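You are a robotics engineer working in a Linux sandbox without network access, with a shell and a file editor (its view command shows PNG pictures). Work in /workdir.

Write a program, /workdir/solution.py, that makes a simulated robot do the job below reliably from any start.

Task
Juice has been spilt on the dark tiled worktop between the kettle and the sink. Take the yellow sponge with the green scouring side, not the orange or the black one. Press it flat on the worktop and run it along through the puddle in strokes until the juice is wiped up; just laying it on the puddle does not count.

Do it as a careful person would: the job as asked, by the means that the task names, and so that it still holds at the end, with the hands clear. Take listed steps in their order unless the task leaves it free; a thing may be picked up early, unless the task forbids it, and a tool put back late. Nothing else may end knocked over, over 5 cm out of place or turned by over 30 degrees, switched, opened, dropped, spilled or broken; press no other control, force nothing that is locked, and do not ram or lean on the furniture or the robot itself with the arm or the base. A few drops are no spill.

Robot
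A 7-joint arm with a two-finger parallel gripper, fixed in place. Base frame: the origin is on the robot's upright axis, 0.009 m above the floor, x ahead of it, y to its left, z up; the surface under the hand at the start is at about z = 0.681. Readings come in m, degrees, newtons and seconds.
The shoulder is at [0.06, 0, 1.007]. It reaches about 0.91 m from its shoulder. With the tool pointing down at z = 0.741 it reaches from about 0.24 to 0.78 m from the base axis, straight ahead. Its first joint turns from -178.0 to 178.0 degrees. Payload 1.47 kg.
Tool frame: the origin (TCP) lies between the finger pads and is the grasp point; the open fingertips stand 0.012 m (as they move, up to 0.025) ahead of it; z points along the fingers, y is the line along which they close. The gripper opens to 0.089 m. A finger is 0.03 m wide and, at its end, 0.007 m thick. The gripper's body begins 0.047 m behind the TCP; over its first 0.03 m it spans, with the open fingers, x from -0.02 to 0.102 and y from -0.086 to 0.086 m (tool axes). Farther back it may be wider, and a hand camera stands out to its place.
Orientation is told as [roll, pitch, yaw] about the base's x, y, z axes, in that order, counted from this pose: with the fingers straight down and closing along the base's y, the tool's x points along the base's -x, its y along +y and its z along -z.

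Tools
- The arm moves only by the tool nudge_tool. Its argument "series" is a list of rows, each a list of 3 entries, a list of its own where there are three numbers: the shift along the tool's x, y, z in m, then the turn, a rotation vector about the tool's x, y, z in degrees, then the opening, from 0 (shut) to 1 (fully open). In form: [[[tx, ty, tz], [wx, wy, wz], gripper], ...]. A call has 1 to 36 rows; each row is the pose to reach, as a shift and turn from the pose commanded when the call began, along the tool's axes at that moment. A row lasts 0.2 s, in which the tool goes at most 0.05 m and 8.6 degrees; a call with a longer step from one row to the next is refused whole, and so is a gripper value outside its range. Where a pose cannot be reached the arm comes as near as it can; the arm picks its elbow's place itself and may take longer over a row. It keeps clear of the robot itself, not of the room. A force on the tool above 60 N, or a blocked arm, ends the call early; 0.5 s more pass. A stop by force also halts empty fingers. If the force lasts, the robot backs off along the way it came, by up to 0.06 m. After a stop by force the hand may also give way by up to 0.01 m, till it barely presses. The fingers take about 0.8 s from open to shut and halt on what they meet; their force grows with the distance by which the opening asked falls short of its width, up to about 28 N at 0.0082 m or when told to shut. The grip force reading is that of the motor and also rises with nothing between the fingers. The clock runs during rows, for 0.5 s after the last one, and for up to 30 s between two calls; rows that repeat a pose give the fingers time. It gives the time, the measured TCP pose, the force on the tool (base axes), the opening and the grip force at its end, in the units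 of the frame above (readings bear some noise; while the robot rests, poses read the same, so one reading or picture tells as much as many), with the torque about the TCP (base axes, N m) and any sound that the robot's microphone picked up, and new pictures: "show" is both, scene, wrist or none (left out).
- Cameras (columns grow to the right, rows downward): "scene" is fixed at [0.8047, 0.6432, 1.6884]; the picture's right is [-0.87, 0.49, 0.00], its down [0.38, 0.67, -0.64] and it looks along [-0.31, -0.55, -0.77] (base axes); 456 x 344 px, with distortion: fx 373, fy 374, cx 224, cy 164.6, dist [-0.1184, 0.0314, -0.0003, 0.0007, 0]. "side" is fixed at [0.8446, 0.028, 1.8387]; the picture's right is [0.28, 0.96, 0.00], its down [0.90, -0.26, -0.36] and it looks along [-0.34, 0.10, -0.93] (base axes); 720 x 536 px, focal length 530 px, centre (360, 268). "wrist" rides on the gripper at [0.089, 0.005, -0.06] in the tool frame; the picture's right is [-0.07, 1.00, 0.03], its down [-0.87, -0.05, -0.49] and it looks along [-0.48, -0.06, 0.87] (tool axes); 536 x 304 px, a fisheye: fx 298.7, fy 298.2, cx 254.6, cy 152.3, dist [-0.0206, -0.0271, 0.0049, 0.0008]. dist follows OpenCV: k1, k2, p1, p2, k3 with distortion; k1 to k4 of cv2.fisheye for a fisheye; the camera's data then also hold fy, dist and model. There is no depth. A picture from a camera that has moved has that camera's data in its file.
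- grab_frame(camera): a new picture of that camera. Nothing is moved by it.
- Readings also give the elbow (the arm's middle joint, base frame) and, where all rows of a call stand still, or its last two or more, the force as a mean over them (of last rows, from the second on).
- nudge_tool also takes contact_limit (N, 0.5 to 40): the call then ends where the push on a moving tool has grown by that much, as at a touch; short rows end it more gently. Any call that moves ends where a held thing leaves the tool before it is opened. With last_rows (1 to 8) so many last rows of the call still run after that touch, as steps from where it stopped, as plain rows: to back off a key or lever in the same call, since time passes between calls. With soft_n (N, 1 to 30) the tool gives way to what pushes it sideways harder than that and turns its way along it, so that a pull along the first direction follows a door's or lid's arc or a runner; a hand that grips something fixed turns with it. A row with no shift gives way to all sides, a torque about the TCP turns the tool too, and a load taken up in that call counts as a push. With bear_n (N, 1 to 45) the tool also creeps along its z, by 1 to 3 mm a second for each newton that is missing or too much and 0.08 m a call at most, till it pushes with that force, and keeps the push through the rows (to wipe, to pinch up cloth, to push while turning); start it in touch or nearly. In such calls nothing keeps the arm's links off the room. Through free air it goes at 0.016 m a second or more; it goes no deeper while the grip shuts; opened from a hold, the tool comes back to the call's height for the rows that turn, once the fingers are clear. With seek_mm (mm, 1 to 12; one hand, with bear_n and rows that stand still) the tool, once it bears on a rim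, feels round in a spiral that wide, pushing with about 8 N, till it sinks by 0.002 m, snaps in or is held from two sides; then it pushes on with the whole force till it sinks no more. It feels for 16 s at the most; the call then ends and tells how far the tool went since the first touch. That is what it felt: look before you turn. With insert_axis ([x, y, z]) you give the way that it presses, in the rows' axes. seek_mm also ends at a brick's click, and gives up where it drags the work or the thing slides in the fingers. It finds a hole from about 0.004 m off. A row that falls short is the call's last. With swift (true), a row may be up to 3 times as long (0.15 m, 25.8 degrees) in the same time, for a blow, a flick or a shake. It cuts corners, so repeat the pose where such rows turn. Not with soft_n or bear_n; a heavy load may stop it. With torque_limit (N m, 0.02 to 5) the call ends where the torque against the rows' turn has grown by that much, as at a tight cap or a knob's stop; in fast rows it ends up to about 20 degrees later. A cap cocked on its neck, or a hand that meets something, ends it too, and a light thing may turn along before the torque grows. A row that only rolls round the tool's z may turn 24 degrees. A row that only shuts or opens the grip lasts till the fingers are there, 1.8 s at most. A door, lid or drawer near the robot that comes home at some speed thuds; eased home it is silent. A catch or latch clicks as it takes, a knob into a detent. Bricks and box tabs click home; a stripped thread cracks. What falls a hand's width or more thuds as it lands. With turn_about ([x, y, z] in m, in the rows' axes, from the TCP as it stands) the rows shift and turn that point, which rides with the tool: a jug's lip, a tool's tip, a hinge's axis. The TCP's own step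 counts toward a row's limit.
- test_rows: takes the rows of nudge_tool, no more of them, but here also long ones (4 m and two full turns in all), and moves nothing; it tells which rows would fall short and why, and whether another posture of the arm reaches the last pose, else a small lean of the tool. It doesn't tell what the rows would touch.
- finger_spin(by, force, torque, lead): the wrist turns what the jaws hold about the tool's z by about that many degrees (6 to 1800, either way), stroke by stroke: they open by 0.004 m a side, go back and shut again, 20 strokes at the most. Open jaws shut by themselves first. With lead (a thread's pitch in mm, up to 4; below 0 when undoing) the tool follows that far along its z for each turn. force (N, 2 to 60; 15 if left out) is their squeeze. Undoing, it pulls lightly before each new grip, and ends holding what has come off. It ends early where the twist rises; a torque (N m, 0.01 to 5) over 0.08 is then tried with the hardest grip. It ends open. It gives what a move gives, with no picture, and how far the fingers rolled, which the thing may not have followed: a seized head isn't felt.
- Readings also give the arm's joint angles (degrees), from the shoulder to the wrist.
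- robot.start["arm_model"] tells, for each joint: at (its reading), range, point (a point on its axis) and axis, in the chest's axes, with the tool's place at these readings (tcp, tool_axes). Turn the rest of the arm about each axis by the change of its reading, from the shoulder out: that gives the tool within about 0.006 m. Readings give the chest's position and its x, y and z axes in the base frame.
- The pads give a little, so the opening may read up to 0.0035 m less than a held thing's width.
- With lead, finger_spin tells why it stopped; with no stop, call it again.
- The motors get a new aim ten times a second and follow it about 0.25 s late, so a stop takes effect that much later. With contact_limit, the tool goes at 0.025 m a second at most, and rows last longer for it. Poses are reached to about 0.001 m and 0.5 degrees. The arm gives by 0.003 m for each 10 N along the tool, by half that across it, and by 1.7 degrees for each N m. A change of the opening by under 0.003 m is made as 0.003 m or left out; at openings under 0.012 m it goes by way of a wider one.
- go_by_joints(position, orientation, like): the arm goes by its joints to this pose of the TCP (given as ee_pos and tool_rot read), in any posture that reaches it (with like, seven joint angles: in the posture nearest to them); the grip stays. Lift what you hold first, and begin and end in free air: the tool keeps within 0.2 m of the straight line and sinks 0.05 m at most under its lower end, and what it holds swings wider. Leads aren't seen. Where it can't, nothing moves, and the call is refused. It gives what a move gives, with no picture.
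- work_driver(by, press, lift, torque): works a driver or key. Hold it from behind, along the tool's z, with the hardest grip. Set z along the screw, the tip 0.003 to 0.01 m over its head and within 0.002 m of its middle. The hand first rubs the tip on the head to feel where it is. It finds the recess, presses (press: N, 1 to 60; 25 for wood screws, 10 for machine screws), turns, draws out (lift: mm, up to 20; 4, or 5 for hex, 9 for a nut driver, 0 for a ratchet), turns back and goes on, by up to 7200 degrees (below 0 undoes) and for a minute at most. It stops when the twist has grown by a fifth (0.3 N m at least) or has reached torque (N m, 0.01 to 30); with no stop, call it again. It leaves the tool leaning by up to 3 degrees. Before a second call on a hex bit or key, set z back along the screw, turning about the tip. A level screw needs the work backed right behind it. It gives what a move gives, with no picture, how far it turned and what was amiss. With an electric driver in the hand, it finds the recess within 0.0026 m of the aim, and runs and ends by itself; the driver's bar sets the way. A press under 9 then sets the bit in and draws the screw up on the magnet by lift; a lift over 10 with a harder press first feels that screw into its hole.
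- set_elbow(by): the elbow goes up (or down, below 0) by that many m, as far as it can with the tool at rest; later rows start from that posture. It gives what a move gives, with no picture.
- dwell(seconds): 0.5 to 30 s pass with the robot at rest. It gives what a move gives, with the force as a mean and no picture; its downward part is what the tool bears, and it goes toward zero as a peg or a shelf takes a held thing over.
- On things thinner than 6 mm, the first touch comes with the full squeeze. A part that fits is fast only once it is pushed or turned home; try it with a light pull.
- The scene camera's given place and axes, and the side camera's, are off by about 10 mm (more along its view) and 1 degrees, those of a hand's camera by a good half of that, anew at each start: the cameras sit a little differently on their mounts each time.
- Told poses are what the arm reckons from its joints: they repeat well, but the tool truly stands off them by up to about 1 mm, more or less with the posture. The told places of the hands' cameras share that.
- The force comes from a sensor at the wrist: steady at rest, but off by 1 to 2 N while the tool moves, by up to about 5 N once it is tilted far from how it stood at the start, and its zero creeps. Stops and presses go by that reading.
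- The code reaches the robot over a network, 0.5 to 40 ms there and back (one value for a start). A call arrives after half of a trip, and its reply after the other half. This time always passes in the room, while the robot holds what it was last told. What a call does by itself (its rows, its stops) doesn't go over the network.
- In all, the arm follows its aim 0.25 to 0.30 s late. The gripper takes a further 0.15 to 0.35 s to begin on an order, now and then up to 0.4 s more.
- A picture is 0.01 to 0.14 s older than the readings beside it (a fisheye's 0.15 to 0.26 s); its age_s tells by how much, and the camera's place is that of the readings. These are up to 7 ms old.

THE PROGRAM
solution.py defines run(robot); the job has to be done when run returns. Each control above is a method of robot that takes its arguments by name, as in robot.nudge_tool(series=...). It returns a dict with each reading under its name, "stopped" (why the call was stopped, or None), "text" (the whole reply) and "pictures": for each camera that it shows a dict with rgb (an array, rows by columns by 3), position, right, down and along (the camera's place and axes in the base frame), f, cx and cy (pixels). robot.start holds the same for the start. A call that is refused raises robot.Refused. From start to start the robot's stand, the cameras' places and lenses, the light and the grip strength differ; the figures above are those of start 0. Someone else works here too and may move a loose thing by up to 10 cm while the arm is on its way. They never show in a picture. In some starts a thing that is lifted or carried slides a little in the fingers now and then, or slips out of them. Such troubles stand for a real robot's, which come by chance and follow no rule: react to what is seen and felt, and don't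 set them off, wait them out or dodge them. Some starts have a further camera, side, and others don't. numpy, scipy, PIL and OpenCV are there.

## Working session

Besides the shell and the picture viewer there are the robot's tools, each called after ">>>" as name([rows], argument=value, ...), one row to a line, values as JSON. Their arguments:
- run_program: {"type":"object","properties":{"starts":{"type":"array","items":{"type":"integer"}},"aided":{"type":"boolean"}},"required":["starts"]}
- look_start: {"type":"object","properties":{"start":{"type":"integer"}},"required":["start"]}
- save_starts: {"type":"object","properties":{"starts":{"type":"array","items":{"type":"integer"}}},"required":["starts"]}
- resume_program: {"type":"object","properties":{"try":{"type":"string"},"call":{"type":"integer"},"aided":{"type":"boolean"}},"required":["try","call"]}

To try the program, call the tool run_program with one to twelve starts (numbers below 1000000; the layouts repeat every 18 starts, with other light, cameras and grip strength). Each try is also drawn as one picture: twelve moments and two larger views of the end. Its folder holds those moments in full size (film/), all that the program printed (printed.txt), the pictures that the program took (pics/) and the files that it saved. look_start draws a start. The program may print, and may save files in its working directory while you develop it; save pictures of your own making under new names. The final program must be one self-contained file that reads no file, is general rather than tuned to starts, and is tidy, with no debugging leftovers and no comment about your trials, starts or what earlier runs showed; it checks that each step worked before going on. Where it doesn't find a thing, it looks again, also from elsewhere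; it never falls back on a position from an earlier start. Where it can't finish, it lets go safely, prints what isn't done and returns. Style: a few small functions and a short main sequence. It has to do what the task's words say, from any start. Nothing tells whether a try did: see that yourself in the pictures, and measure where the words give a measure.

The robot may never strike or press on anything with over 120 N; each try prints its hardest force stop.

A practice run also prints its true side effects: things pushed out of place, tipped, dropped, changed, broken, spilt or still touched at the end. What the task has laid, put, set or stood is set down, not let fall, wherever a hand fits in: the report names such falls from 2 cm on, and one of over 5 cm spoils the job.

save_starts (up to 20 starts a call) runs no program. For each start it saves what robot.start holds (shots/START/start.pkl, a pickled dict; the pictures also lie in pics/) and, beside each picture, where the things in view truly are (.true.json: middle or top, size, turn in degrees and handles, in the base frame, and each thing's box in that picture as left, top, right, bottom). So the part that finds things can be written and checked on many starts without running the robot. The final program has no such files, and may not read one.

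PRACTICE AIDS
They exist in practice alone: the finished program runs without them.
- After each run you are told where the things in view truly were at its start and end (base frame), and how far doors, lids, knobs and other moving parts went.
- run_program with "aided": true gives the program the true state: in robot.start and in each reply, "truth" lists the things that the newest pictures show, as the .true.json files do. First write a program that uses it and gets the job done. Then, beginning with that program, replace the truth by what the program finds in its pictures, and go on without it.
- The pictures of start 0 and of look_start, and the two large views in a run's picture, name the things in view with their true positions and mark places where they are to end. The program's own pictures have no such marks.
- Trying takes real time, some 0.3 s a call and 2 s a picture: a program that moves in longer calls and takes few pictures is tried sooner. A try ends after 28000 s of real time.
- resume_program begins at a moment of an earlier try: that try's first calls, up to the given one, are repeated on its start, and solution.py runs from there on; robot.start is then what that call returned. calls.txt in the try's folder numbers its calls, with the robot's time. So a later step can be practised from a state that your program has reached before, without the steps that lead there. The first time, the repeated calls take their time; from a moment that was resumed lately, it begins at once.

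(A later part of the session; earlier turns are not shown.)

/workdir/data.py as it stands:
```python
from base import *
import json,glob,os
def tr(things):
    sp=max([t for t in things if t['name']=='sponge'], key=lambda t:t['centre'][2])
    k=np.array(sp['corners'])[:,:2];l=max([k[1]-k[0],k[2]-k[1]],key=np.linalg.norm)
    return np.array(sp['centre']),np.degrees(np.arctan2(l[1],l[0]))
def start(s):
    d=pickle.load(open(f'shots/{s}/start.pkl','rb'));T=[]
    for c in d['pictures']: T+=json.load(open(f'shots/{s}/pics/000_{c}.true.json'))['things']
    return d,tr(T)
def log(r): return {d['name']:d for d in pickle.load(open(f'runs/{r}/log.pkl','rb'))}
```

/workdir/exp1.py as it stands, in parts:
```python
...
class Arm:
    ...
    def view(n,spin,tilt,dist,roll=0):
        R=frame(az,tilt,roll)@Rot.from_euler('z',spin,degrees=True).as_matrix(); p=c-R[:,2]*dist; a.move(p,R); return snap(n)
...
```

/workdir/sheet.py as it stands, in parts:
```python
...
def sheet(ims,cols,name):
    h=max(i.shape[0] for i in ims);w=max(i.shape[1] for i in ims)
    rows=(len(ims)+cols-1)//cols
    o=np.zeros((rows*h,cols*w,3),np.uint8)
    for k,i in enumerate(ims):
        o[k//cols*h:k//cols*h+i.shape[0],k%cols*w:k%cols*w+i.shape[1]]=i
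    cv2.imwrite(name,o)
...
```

```bash
mkdir -p /workdir/src && cd /workdir && cat > src/a_head.py <<'EOF'
"""Wipe the juice off the worktop with the yellow, green-backed sponge."""
from collections import namedtuple
from itertools import product

import cv2
import numpy as np
from scipy.ndimage import map_coordinates
from scipy.optimize import least_squares
from scipy.spatial.transform import Rotation

UP = np.array([0.0, 0.0, 1.0])
DOWN = np.diag([-1.0, 1.0, -1.0])
SHOULDER = np.array([0.06, 0.0, 1.007])
USUAL_WORKTOP = 0.89  # aims the first looks only; the height worked at is measured
LENGTH, WIDTH, THICK, SCOURER = 0.094, 0.064, 0.032, 0.007
OPEN = 0.089

Puddle = namedtuple("Puddle", "centre points")


class Trouble(Exception):
    """A step that could not be brought off."""


# ---------------------------------------------------------------- geometry

def turn(axis, degrees):
    return Rotation.from_euler(axis, degrees, degrees=True).as_matrix()


def heading(degrees):
    return turn("z", degrees)[:, 0]


def polar(point):
    """Bearing and distance of a point from the shoulder's upright axis."""
    x, y, _ = point - SHOULDER
    return np.degrees(np.arctan2(y, x)), np.hypot(x, y)


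def place(bearing, distance, height):
    return SHOULDER * [1, 1, 0] + distance * heading(bearing) + height * UP


def lattice(centre, span, pitch, heights=(0.0,)):
    steps = np.arange(-span, span + pitch / 2, pitch)
    return (centre + np.stack(np.meshgrid(steps, steps, heights), -1)).squeeze()


def ramp(x, low, high):
    return np.clip((x - low) / (high - low), 0, 1)


def blurred(image, sigma):
    return cv2.GaussianBlur(image.astype(np.float32), (0, 0), sigma)


def disc(radius):
    return cv2.getStructuringElement(cv2.MORPH_ELLIPSE, (2 * radius + 1,) * 2)


def sample(image, pixels):
    return map_coordinates(image, pixels, order=1)


# ---------------------------------------------------------------- pictures

class View:
    """A white-balanced picture with its colour maps and its camera."""

    def __init__(self, camera):
        self.camera = camera
        self.origin = np.array(camera["position"], float)
        self.axes = np.array([camera["right"], camera["down"], camera["along"]], float)
        image = blurred(camera["rgb"], 0.6) + 1
        low, high = image.min(2), image.max(2)
        greys = image[(low > 40) & (high < 245) & (high < 1.45 * low)]
        if len(greys):
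            image /= np.median(greys / greys.mean(1, keepdims=True), 0)
        r, g, b = self.rgb = image.transpose(2, 0, 1)
        self.green = ramp(g / np.maximum(r, b), 1.05, 1.3) * ramp(g, 15, 30)
        self.yellow = ramp(g / r, 0.68, 0.82) * ramp(r / g, 0.8, 0.95) * ramp(g / b, 1.15, 1.45) * ramp(r, 50, 90)
        self.juice = ramp(r / b, 1.15, 1.35) * ramp(g / r, 0.5, 0.6) * ramp(r / g, 1.0, 1.08) * ramp(g / b, 1.0, 1.1) * ramp(r, 60, 90)
        self.grey = ramp(self.rgb.min(0) / self.rgb.max(0), 0.7, 0.85)

    def pixels(self, points, mount=np.zeros(6)):
        """Rows and columns of points; mount is a small shift and turn of the camera on its bracket."""
        seen = (points - self.origin) @ self.axes.T - mount[:3]
        x, y, z = np.moveaxis(seen + np.cross(mount[3:], seen), -1, 0)
        lens, k = self.camera, self.camera.get("dist", np.zeros(5))
        off = np.hypot(x, y) + 1e-9
        if lens.get("model") == "fisheye":
            t, terms = np.arctan2(off, z), [k[3], k[2], k[1], k[0], 1]
        else:
            t, terms = off / np.maximum(z, 1e-6), [k[4], k[1], k[0], 1]
        scale = t * np.polyval(terms, np.minimum(t, 1.2) ** 2) / off
        return np.array([y * scale * lens.get("fy", lens["f"]) + lens["cy"], x * scale * lens["f"] + lens["cx"]])
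EOF
cat > src/b_sponge.py <<'EOF'


# ---------------------------------------------------------------- finding the sponge

RIM, OUTWARD = np.array(
    [((x, s * WIDTH / 2, 0), (0, s, 0)) for s in (1, -1) for x in np.linspace(-0.036, 0.036, 9)]
    + [((s * LENGTH / 2, y, 0), (s, 0, 0)) for s in (1, -1) for y in np.linspace(-0.021, 0.021, 6)]
).transpose(1, 0, 2)


def likeness(view, centres, yaws, mount, gap=0.006):
    """How much the picture shows a green top and yellow flanks, for each yaw and centre."""
    sigma = max(0.6 * gap * view.camera["f"] / np.linalg.norm(centres.mean(0) - view.origin), 0.5)
    green, yellow = blurred(view.green, sigma), blurred(view.yellow, sigma)
    scores = []
    for axes in map(turn, "z" * len(yaws), yaws):
        rim, out = centres[:, None] + RIM @ axes.T, gap * OUTWARD @ axes.T
        facing = ((view.origin - rim) * out).sum(-1) > 0
        top, foot = rim + UP * (THICK / 2 - SCOURER * facing[..., None]), rim - UP * THICK / 2
        pixels = view.pixels(np.array([top - out, top + out, foot - out, foot + out]), mount)
        g, y = sample(green, pixels[:, :2]), sample(yellow, pixels)
        scores.append([(g[0] - g[1]).mean(1), (facing * (y[1] - y[0] + y[2] - y[3])).mean(1)])
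    return np.swapaxes(scores, 0, 1)


def best_match(views, near, heights, mount):
    """Score, centre and yaw of the level sponge near a point that fits the views best."""
    centres, yaws = lattice(near, 0.048, 0.008, heights).reshape(-1, 3), np.arange(0, 180, 12.0)
    green, yellow = np.mean([likeness(view, centres, yaws, mount) for view in views], 0)
    score = np.sqrt(np.maximum(green, 0) * np.maximum(yellow, 0))
    i, j = np.unravel_index(score.argmax(), score.shape)
    return score[i, j], centres[j], yaws[i]


def spot_sponge(view, height, mount=np.zeros(6)):
    """Rough place of the sponge within the arm's reach in one picture, or None."""
    grid = lattice(place(0, 0, height), 0.92, 0.005)
    pixels = view.pixels(grid, mount)
    both = blurred(sample(view.green, pixels), 4) * blurred(sample(view.yellow, pixels), 4)
    peaks = (both > 0.003) & (both == cv2.dilate(both, disc(8)))
    matches = [best_match([view], near, [0.0], mount) for near in grid[peaks][np.argsort(-both[peaks])[:6]]]
    score, centre, _ = max(matches, key=lambda match: match[0], default=(0, None, 0))
    return (score, centre, [round(m[0],2) for m in matches])
EOF
cat src/a_head.py src/b_sponge.py > sol.py
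cat > t4.py <<'EOF'
from sol import *
import data,time
np.set_printoptions(suppress=True,precision=0,linewidth=200)
for s in range(36):
    d,(c,yaw)=data.start(s); o=[]
    for k in ('scene','side','wrist'):
        t=time.time(); sc,p,m=spot_sponge(View(d['pictures'][k]),0.92)
        o.append('%s %.2f e%s %s'%(k,sc,None if p is None else round(np.linalg.norm((p-c)[:2])*1000),np.array(m)*100))
    print(s,' | '.join(o),round(time.time()-t,1))
EOF
python t4.py
```

```text
0 scene 0.62 e31 [62.  6.] | side 0.02 e59 [2.] | wrist 0.00 eNone [] 0.0
1 scene 0.58 e29 [58. 10.  9.] | side 0.38 e10 [38.] | wrist 0.31 e15 [31.] 0.1
2 scene 0.41 e22 [41.] | side 0.21 e3 [21.] | wrist 0.50 e17 [50.] 0.1
3 scene 0.53 e32 [53.] | side 0.39 e32 [39.] | wrist 0.00 eNone [] 0.0
4 scene 0.58 e53 [58.] | side 0.06 e17 [6. 6.] | wrist 0.50 e19 [50.] 0.1
5 scene 0.52 e34 [52.] | side 0.54 e18 [54.] | wrist 0.38 e33 [38. 28.] 0.1
6 scene 0.60 e14 [60.] | side 0.24 e14 [22. 24.] | wrist 0.15 e48 [15.  9.] 0.1
7 scene 0.42 e30 [39. 42.] | side 0.21 e9 [21.  2.] | wrist 0.00 eNone [] 0.0
8 scene 0.57 e16 [57.] | side 0.19 e11 [19. 12.] | wrist 0.21 e95 [21.] 0.1
9 scene 0.41 e18 [38. 41.] | side 0.31 e9 [31. 30.] | wrist 0.00 eNone [] 0.0
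10 scene 0.56 e20 [56.  7.] | side 0.42 e4 [41.  8. 42.] | wrist 0.06 e376 [6.] 0.1
11 scene 0.52 e35 [52.] | side 0.47 e24 [47.] | wrist 0.00 eNone [] 0.0
12 scene 0.52 e102 [52.] | side 0.59 e4 [54. 59.] | wrist 0.19 e32 [19.] 0.1
13 scene 0.71 e29 [71. 10.  4.] | side 0.35 e12 [35.] | wrist 0.00 eNone [] 0.0
14 scene 0.53 e32 [53.] | side 0.17 e3 [17.] | wrist 0.35 e34 [35.] 0.1
15 scene 0.56 e31 [56. 12.] | side 0.47 e9 [47. 10.] | wrist 0.13 e365 [13.] 0.1
16 scene 0.62 e34 [62.] | side 0.42 e1 [42.] | wrist 0.30 e64 [30.] 0.1
17 scene 0.66 e11 [66. 26.] | side 0.41 e11 [41. 38.] | wrist 0.39 e28 [39.] 0.1
18 scene 0.65 e27 [65.] | side 0.17 e9 [16. 17.] | wrist 0.00 eNone [] 0.0
19 scene 0.54 e46 [54.] | side 0.20 e11 [20.] | wrist 0.16 e360 [16.] 0.1
20 scene 0.64 e28 [64.] | side 0.24 e10 [24.] | wrist 0.00 eNone [] 0.0
21 scene 0.44 e39 [44.] | side 0.60 e17 [60.] | wrist 0.22 e83 [22.] 0.1
22 scene 0.59 e27 [59.] | side 0.49 e15 [49.] | wrist 0.54 e17 [54.] 0.1
23 scene 0.56 e32 [56.  9.] | side 0.17 e18 [17.] | wrist 0.46 e17 [46.] 0.1
24 scene 0.53 e22 [53.  7.  5.] | side 0.50 e8 [50.  5.] | wrist 0.23 e18 [23. 16.] 0.1
25 scene 0.45 e53 [45.] | side 0.16 e18 [16.] | wrist 0.23 e55 [23. 14.] 0.1
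26 scene 0.47 e31 [47. 10.] | side 0.14 e13 [14.  9.] | wrist 0.56 e32 [56.] 0.1
27 scene 0.38 e21 [38.] | side 0.31 e4 [31.] | wrist 0.40 e33 [40.] 0.1
28 scene 0.49 e40 [49.  9.] | side 0.54 e16 [54. 53.] | wrist 0.32 e38 [32. 21.] 0.1
29 scene 0.48 e22 [48. 47.] | side 0.25 e3 [25.] | wrist 0.52 e24 [52.] 0.1
30 scene 0.59 e14 [59.  6.] | side 0.66 e21 [66.  6.] | wrist 0.51 e33 [51. 14.] 0.1
31 scene 0.63 e55 [63.  8.] | side 0.35 e30 [35.] | wrist 0.46 e72 [46. 31.] 0.1
32 scene 0.56 e43 [56.] | side 0.40 e8 [37. 40.] | wrist 0.00 eNone [] 0.0
33 scene 0.39 e29 [39. 10.] | side 0.13 e4 [13. 11.] | wrist 0.29 e84 [29. 19.] 0.1
34 scene 0.65 e41 [65.] | side 0.27 e14 [22. 27.] | wrist 0.10 e40 [10.] 0.1
35 scene 0.53 e4 [53. 21.] | side 0.50 e6 [49. 50.] | wrist 0.00 eNone [] 0.0
```

```bash
cd /workdir && cat > t5.py <<'EOF'
from sol import *
import data,time
from sheet import sheet
def spot_puddle(view,height):
    grid = lattice(place(0, 0, height), 0.85, 0.004); px=view.pixels(grid)
    wet = (sample(view.juice, px) > 0.5).astype(np.uint8)
    wet = cv2.morphologyEx(cv2.morphologyEx(wet, cv2.MORPH_CLOSE, disc(1)), cv2.MORPH_OPEN, disc(5))
    count, labels = cv2.connectedComponents(wet)
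    red, grey = sample(view.rgb[0], px), sample(view.grey, px)
    out=[]
    for k in range(1,count):
        blob=(labels==k).astype(np.uint8)
        ring=(cv2.dilate(blob,disc(8))>cv2.dilate(blob,disc(3)))&(red>0)
        dark=(grey[ring]*(red[ring]<0.85*np.median(red[blob>0]))).mean() if ring.any() else 0
        out.append((round(dark,2),round(blob.sum()*0.16),grid[blob>0].mean(0)))
    return sorted(out,key=lambda o:-o[0])
np.set_printoptions(suppress=True,precision=0,linewidth=200)
for s in range(36):
    d,(c,yaw)=data.start(s); o=[]
    for k in ('scene','side'):
        r=spot_puddle(View(d['pictures'][k]),0.89)
        o.append(k+' '+' '.join('(%.2f %d b%.0f r%.2f)'%(a,b,polar(p)[0]-polar(c)[0],polar(p)[1]) for a,b,p in r[:3]))
    print(s,' | '.join(o))
EOF
python t5.py
```

```text
0 scene (1.00 128 b42 r0.63) (0.39 113 b-34 r0.96) (0.22 16 b-26 r0.88) | side (1.00 135 b44 r0.65) (0.34 188 b90 r0.78) (0.09 14 b-66 r0.41)
1 scene (1.00 123 b38 r0.59) | side (1.00 139 b40 r0.61) (0.65 32 b-17 r0.89) (0.01 14 b56 r0.20)
2 scene (1.00 136 b42 r0.59) (0.01 14 b-118 r0.14) | side (1.00 128 b42 r0.58) (0.09 30 b98 r0.78) (0.00 14 b87 r0.54)
3 scene (0.97 134 b38 r0.63) | side (0.69 132 b36 r0.61) (0.00 17 b-57 r0.48) (0.00 14 b-45 r0.34)
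4 scene (0.85 134 b40 r0.59) | side (0.99 129 b40 r0.61) (0.01 24 b94 r0.72) (0.00 14 b81 r0.50)
5 scene (0.99 137 b40 r0.60) | side (0.75 129 b39 r0.60) (0.03 20 b76 r0.52) (0.01 22 b81 r0.69)
6 scene (1.00 130 b42 r0.64) | side (0.98 132 b41 r0.64) (0.51 26 b-20 r0.85)
7 scene (1.00 137 b42 r0.59) (0.58 14 b-19 r0.91) (0.57 149 b-28 r1.08) | side (1.00 134 b42 r0.59) (0.61 20 b-23 r0.95) (0.47 25 b-20 r0.89)
8 scene (1.00 135 b41 r0.62) | side (1.00 132 b39 r0.63) (0.55 8 b-20 r0.87) (0.13 37 b91 r0.81)
9 scene (1.00 128 b41 r0.64) | side (1.00 128 b41 r0.62)
10 scene (0.92 130 b40 r0.64) (0.14 8 b-26 r0.91) | side (0.82 129 b40 r0.66) (0.12 14 b-49 r0.29) (0.02 14 b72 r0.56)
11 scene (0.80 135 b40 r0.62) (0.00 20 b-31 r0.20) (0.00 20 b222 r0.19) | side (0.65 129 b40 r0.59) (0.53 8 b-20 r0.87) (0.00 16 b-61 r0.39)
12 scene (0.98 148 b37 r0.60) | side (1.00 132 b42 r0.61) (0.12 17 b-86 r0.13) (0.10 14 b-33 r0.19)
13 scene (0.67 133 b43 r0.61) (0.17 12 b-54 r0.86) | side (0.97 137 b43 r0.63) (0.01 16 b76 r0.43) (0.00 18 b82 r0.58)
14 scene (1.00 124 b41 r0.60) (0.00 14 b-46 r0.27) (0.00 14 b-77 r0.22) | side (0.97 125 b42 r0.61) (0.10 14 b78 r0.64) (0.04 14 b71 r0.50)
15 scene (0.95 116 b39 r0.62) (0.59 31 b-20 r0.89) | side (0.84 130 b40 r0.62) (0.05 14 b-55 r0.35) (0.00 14 b-83 r0.46)
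16 scene (1.00 130 b41 r0.65) | side (0.99 136 b44 r0.65)
17 scene (0.96 143 b43 r0.61) (0.27 49 b-3 r0.78) (0.21 20 b-4 r0.94) | side (1.00 131 b42 r0.61)
18 scene (0.75 36 b-29 r0.95) (0.66 124 b42 r0.64) (0.52 156 b-43 r0.93) | side (0.80 128 b43 r0.63) (0.02 16 b74 r0.75)
19 scene (1.00 133 b38 r0.62) | side (1.00 133 b38 r0.61)
20 scene (0.97 124 b41 r0.59) (0.00 8 b-42 r0.86) | side (0.93 127 b43 r0.58) (0.18 14 b99 r0.59) (0.00 14 b79 r0.46)
21 scene (0.99 137 b38 r0.63) (0.02 91 b-25 r0.20) | side (0.99 134 b37 r0.62)
22 scene (1.00 131 b42 r0.59) (0.12 35 b-50 r0.88) (0.00 14 b-7 r0.20) | side (1.00 131 b42 r0.61)
23 scene (1.00 135 b39 r0.61) | side (1.00 131 b41 r0.58) (0.46 13 b-26 r0.86) (0.30 72 b15 r1.02)
24 scene (1.00 128 b43 r0.64) (0.36 19 b-16 r0.84) | side (1.00 127 b41 r0.66) (0.00 14 b-51 r0.21)
25 scene (1.00 138 b42 r0.60) (0.05 13 b-17 r0.99) (0.02 21 b-1 r0.86) | side (1.00 133 b41 r0.59) (0.37 14 b75 r0.61) (0.32 14 b66 r0.47)
26 scene (0.99 104 b41 r0.61) (0.51 60 b-15 r0.84) | side (0.98 132 b40 r0.62) (0.90 19 b20 r1.03) (0.43 10 b-22 r0.86)
27 scene (1.00 137 b42 r0.62) (0.04 24 b0 r0.80) (0.03 34 b63 r0.32) | side (0.81 128 b42 r0.61)
28 scene (1.00 137 b39 r0.64) | side (1.00 124 b39 r0.63) (0.29 23 b-28 r0.87) (0.12 101 b3 r1.03)
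29 scene (0.95 130 b41 r0.60) (0.45 31 b140 r0.20) (0.00 23 b-44 r0.84) | side (0.91 133 b40 r0.62) (0.00 14 b58 r0.30) (0.00 14 b70 r0.44)
30 scene (1.00 91 b43 r0.62) (0.50 22 b-13 r0.86) | side (1.00 132 b41 r0.60) (0.01 23 b61 r0.41) (0.01 23 b69 r0.50)
31 scene (1.00 145 b41 r0.65) | side (0.90 133 b41 r0.63)
32 scene (0.99 133 b41 r0.61) (0.62 8 b-17 r0.90) | side (0.99 126 b43 r0.60)
33 scene (0.99 125 b40 r0.60) (0.48 8 b-27 r0.90) (0.17 14 b-21 r0.91) | side (0.99 131 b40 r0.62) (0.00 14 b83 r0.69)
34 scene (1.00 134 b41 r0.63) | side (0.99 133 b41 r0.64) (0.25 230 b89 r0.82) (0.00 16 b93 r0.69)
35 scene (0.98 138 b41 r0.60) (0.33 14 b82 r0.93) (0.28 22 b73 r0.58) | side (0.99 128 b41 r0.61) (0.11 14 b-37 r0.22)
```

```bash
cd /workdir && cat > t6.py <<'EOF'
exec(open('t5.py').read().split("np.set_print")[0])
ims=[]
for s in range(18):
    d,(c,yaw)=data.start(s); v=View(d['pictures']['side']); z=c[2]-0.047
    pc=max(spot_puddle(v,z),key=lambda o:o[0]*o[1])[2]; b,r=polar(pc)
    A,B=np.meshgrid(np.arange(0.3,-0.6,-0.0028),np.arange(0.35,-0.25,-0.0028))
    P=pc+A[...,None]*heading(b+90)+B[...,None]*heading(b)
    im=np.ascontiguousarray(np.dstack([sample(ch,v.pixels(P)) for ch in v.rgb[::-1]]).clip(0,255).astype(np.uint8))
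    def pix(p): return (int((0.3-(p-pc)@heading(b+90))/.0028),int((0.35-(p-pc)@heading(b))/.0028))
    st=place(b-14,r+0.08,z); cv2.circle(im,pix(st),int(.055/.0028),(255,0,255),1)
    for rr in (0.72,0.76):
        for a in np.arange(b-45,b+10,1): cv2.circle(im,pix(place(a,rr,z)),0,(255,255,0),1)
    cv2.putText(im,str(s),(5,20),0,0.7,(255,0,255),2); ims.append(im)
sheet(ims,5,'v1.png')
EOF
python t6.py
```

```text
(no output)
```

View /workdir/v1.png

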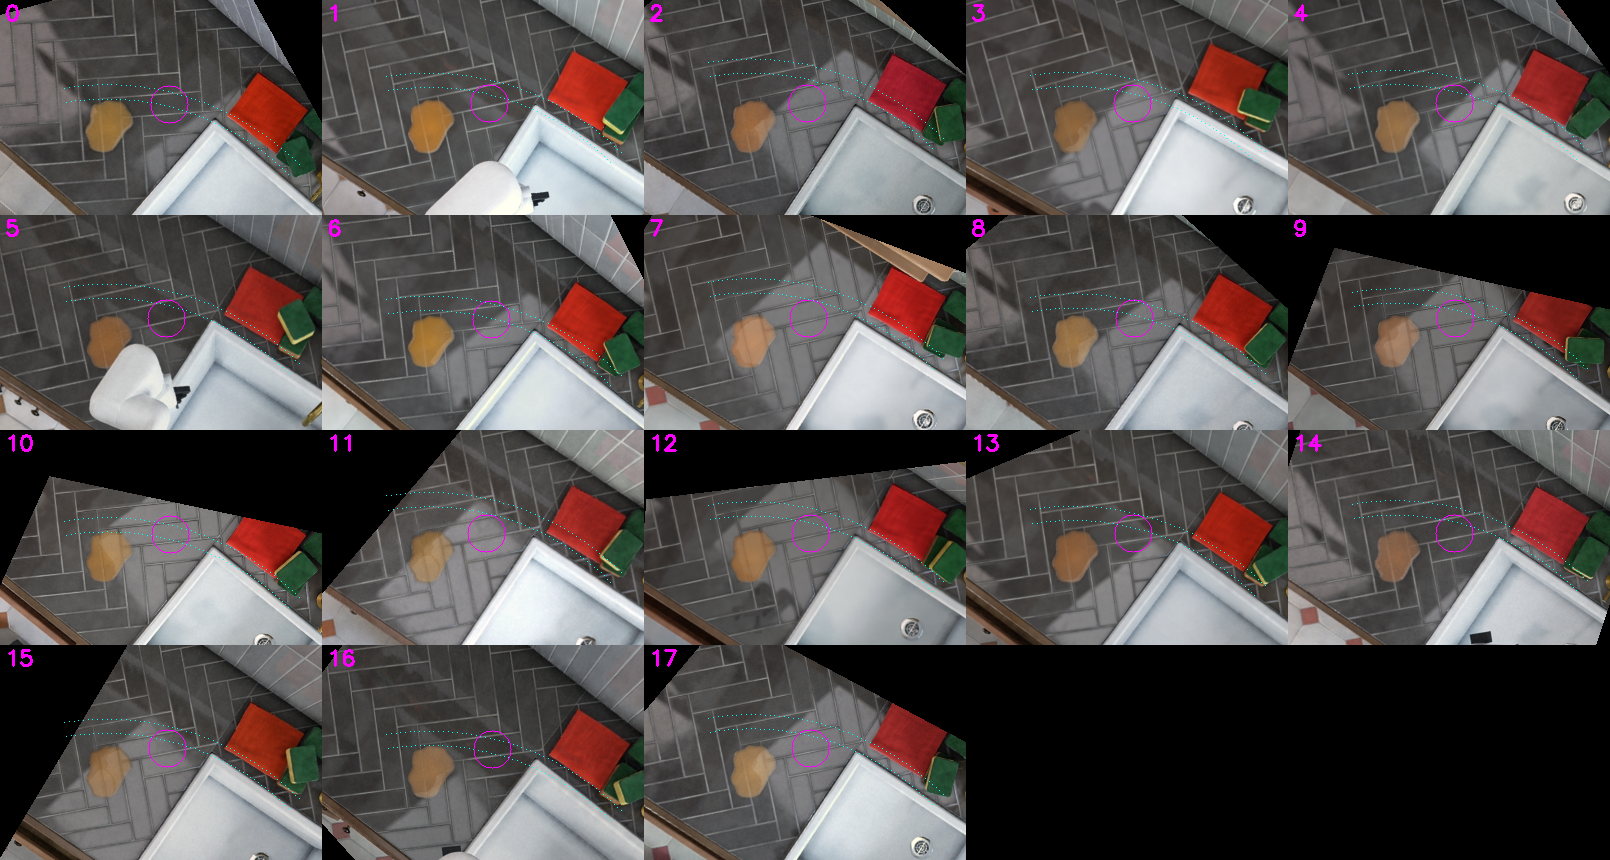

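```bash
cd /workdir && python - <<'EOF'
s=open('src/b_sponge.py').read()
s=s.replace('''    return (score, centre, [round(m[0],2) for m in matches])
''','''    return centre if score > 0.22 else None


def attitude(pose):
    """Axes of a sponge whose pose is its centre, yaw and two small tilts."""
    return Rotation.from_rotvec([pose[4], pose[5], 0]).as_matrix() @ turn("z", pose[3])


def find_edges(view, pose, mount, reach):
    """Points of the sponge's outline, the picture's edge within reach of each, its normal and its clearness."""
    axes = attitude(pose)
    eye = (view.origin - pose[:3]) @ axes - RIM
    facing = (eye * OUTWARD).sum(1) / np.linalg.norm(eye, axis=1)
    top, foot = RIM + UP * (THICK / 2 - np.where(facing > 0, SCOURER, 0.001))[:, None], RIM - UP * (THICK / 2 - 0.002)
    shown = np.r_[(facing > 0.1) | (facing < -0.03), facing > 0.1]
    points, out, is_foot = np.r_[top, foot][shown], np.r_[OUTWARD, OUTWARD][shown], np.flatnonzero(shown) >= len(RIM)
    at, outside, onward = (view.pixels(pose[:3] + (points + 0.001 * d) @ axes.T, mount) for d in (0, out, np.cross(UP, out)))
    along = (onward - at) / np.linalg.norm(onward - at, axis=0)
    across = along[::-1] * [[1], [-1]]
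    across *= np.sign((across * (outside - at)).sum(0))
    steps = np.arange(-reach - 3, reach + 3.1, 0.25)
    lines, offsets = at[..., None] + across[..., None] * steps, steps[12:-12]
    colour = np.mean([[sample(plane, lines + k * along[..., None]) for plane in view.rgb] for k in (-2, 0, 2)], 0)
    slope = np.linalg.norm(colour[..., 15:-9] - colour[..., 9:-15], axis=0) * (colour[0].min(1, keepdims=True) > 0)
    own = np.where(is_foot[:, None], sample(view.yellow, lines), sample(view.green, lines))
    clear = slope * own[:, :-24] * (1.15 - own[:, 24:]) * np.exp(-0.5 * (offsets / reach) ** 2)
    best = (slope * (abs(offsets - offsets[clear.argmax(1), None]) <= 1.5)).argmax(1)
    return points, at + across * offsets[best], across, ramp(clear.max(1), 1, 12)


def edge_errors(view, pose, mount, edges):
    points, pixels, across, _ = edges
    return ((view.pixels(pose[:3] + points @ attitude(pose).T, mount) - pixels) * across).sum(0)


def fit_sponge(views, pose, mount):
    """The sponge's pose and the wrist camera's mount that lay the outline on the edges of all views."""
    start = state = np.r_[pose, mount]
    spread = np.array([0.1] * 3 + [100] + [0.03] * 2 + [0.004] * 3 + [0.007] * 3)
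    for reach in (18, 14, 10, 7, 4, 3, 2):
        found = [find_edges(view, state[:6], state[6:], reach) for view in views]

        def misfit(x):
            errors = [edge_errors(view, x[:6], x[6:], edges) * edges[3] for view, edges in zip(views, found)]
            return np.concatenate(errors + [np.repeat((x - start) / spread / 8, 16)])

        state = least_squares(misfit, state, x_scale="jac", loss="cauchy", f_scale=reach / 4, max_nfev=15).x
    return state[:6], state[6:]


def agreement(view, pose, mount, tolerance=2.0):
    """The share of the sponge's outline that the picture shows within some pixels of where it should be."""
    edges = find_edges(view, pose, mount, 3 * tolerance)
    return np.mean((edges[3] > 0.15) * (abs(edge_errors(view, pose, mount, edges)) < tolerance))
''')
open('src/b_sponge.py','w').write(s)
EOF
cat src/a_head.py src/b_sponge.py > sol.py
cat > t7.py <<'EOF'
from sol import *
import data,time,copy
np.set_printoptions(suppress=True,precision=1,linewidth=200)
runs=['007_start%d'%s for s in (3,6,0,16,7,15)]
D={}
for r in runs:
    L=data.log(r); D[r]=(L,{n:View(L[n]['wrist']) for n in L if n[0] in 'vw' or n in('pre','pud')})
def err(x,c,yaw):
    return np.r_[turn('z',-polar(c)[0])@(x[:3]-c)*1000,(x[3]-yaw+90)%180-90,np.degrees(x[4:6])]
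def ev(names,verbose=True):
    E=[]
    for r in runs:
        L,V=D[r]; c,yaw=data.tr(L['v0']['truth_wrist']); t=time.time(); vs=[V[n] for n in names]
        near=spot_sponge(vs[0],0.92); sc,cc,yy=best_match(vs[:2],near,np.arange(-0.04,0.041,0.008),np.zeros(6))
        x,m=fit_sponge(vs,np.r_[cc,yy,0,0],np.zeros(6)); E.append(err(x,c,yaw))
        if verbose:
            c2,y2=data.tr(L['w0']['truth_wrist']); x2,m2=fit_sponge([V['w1'],V['w2']],np.r_[c2+.003,y2,0,0],m)
            print(r,round(sc,2),err(np.r_[cc,yy,0,0],c,yaw)[:4],E[-1],m[:3]*1000,np.array([agreement(v,x,m) for v in vs])*100,round(time.time()-t,1),'pre',[round(agreement(V['pre'],x+[d,d,0,0,0,0],m,3),2) for d in (0,0.002,0.004,0.01)],'w',err(x2,c2,y2)[:4])
    E=np.array(E); print(names,'mean',E.mean(0),'sd',E.std(0),'max',abs(E[:,:4]).max(0))
if __name__=='__main__':
    ev(['v0','v4','v2','v3'])
    for n in (['v0','v4','v1','v3'],['v0','v4','v1','v5'],['v0','v4','v5'],['v0','v4','v1'],['v0','v4','v2'],['v0','v1','v5'],['v0','v4','v1','v5','v3'],['v0','v4','v1','v2']): ev(n,False)
EOF
python t7.py
```

```text
007_start3 0.42 [-4.5 -5.4  1.  -0.2] [-0.8 -1.5 -0.6 -0.1 -0.2  2.1] [ 3.4 -4.8 -2.9] [100.   75.  100.   95.2] 0.9 pre [np.float64(0.87), np.float64(0.6), np.float64(0.6), np.float64(0.67)] w [-0.4 -0.2  0.2 -0.2]
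007_start6 0.54 [ 7.8 -2.1 -3.   2.6] [ 0.7 -1.2 -0.  -0.2  0.3  0.1] [-1.2  2.9  4.1] [93.9 95.6 92.6 95.2] 0.9 pre [np.float64(0.79), np.float64(0.75), np.float64(0.04), np.float64(0.0)] w [ 0.2 -1.  -0.3 -0.6]
007_start0 0.49 [-0.  -4.   8.  -5.4] [ 0.2 -0.2  0.3 -0.   0.1  0.4] [-7.3 -0.8 -1.1] [ 90.9 100.   96.3  90.5] 0.9 pre [np.float64(0.89), np.float64(0.5), np.float64(0.12), np.float64(0.04)] w [-0.2 -0.2 -0.2 -0.3]
007_start16 0.48 [ 0.1 -1.4 -8.   0.4] [ 0.1  0.4 -0.  -0.4  4.5 -3. ] [2.  0.5 8.6] [ 85.2 100.   75.8  83.3] 0.8 pre [np.float64(0.73), np.float64(0.1), np.float64(0.07), np.float64(0.0)] w [-0.4  0.3  0.   0.3]
007_start7 0.46 [-0.1  8.2  5.  -3.6] [ 0.4  0.2 -1.2 -0.2  0.3  0.5] [ 1.4  1.7 15.2] [100.   96.3  93.9  85.7] 0.9 pre [np.float64(0.67), np.float64(0.1), np.float64(0.1), np.float64(0.0)] w [-0.5  0.4  0.6 -0.1]
007_start15 0.43 [ 4.4  4.1 -3.  -5.1] [ 1.2  0.2 -0.3  0.2 -0.2  1. ] [ 2.7  1.9 10.1] [97.8 95.6 94.4 90. ] 0.9 pre [np.float64(0.6), np.float64(0.13), np.float64(0.0), np.float64(0.03)] w [3.1 1.4 7.8 0. ]
['v0', 'v4', 'v2', 'v3'] mean [ 0.3 -0.3 -0.3 -0.1  0.8  0.2] sd [0.6 0.7 0.5 0.2 1.7 1.6] max [1.2 1.5 1.2 0.4]
['v0', 'v4', 'v1', 'v3'] mean [ 0.1 -0.3 -0.1 -0.1  0.9 -0.1] sd [0.5 0.7 0.5 0.3 1.7 1.7] max [0.9 1.2 0.9 0.6]
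['v0', 'v4', 'v1', 'v5'] mean [ 0.3 -0.2 -0.1  0.1  1.2 -0.4] sd [0.6 0.6 1.  0.3 1.5 1.6] max [1.  1.  1.9 0.6]
['v0', 'v4', 'v5'] mean [ 0.1  0.4  0.4  0.2  1.4 -0.3] sd [0.9 1.3 0.6 0.3 1.6 1.6] max [1.5 2.7 1.3 0.7]
['v0', 'v4', 'v1'] mean [ 0.1 -0.4  0.2  0.2  1.1 -0.3] sd [0.6 0.7 0.7 0.2 1.6 1.7] max [0.9 1.2 1.2 0.6]
['v0', 'v4', 'v2'] mean [ 0.3 -0.4 -0.2 -0.1  0.8  0.2] sd [0.5 0.8 0.5 0.2 1.6 1.6] max [0.9 1.8 0.8 0.5]
['v0', 'v1', 'v5'] mean [-0.6  0.3  1.2  0.3  1.4 -0.2] sd [1.3 1.  1.7 0.4 1.5 1.7] max [3.1 1.6 3.7 0.7]
['v0', 'v4', 'v1', 'v5', 'v3'] mean [ 0.2 -0.2 -0.1 -0.   1.1 -0.3] sd [0.5 0.7 0.9 0.3 1.6 1.7] max [1.  1.2 1.4 0.4]
['v0', 'v4', 'v1', 'v2'] mean [ 0.1 -0.4  0.  -0.   0.8  0.1] sd [0.4 0.7 0.7 0.2 1.6 1.6] max [0.7 1.5 1.1 0.3]
```

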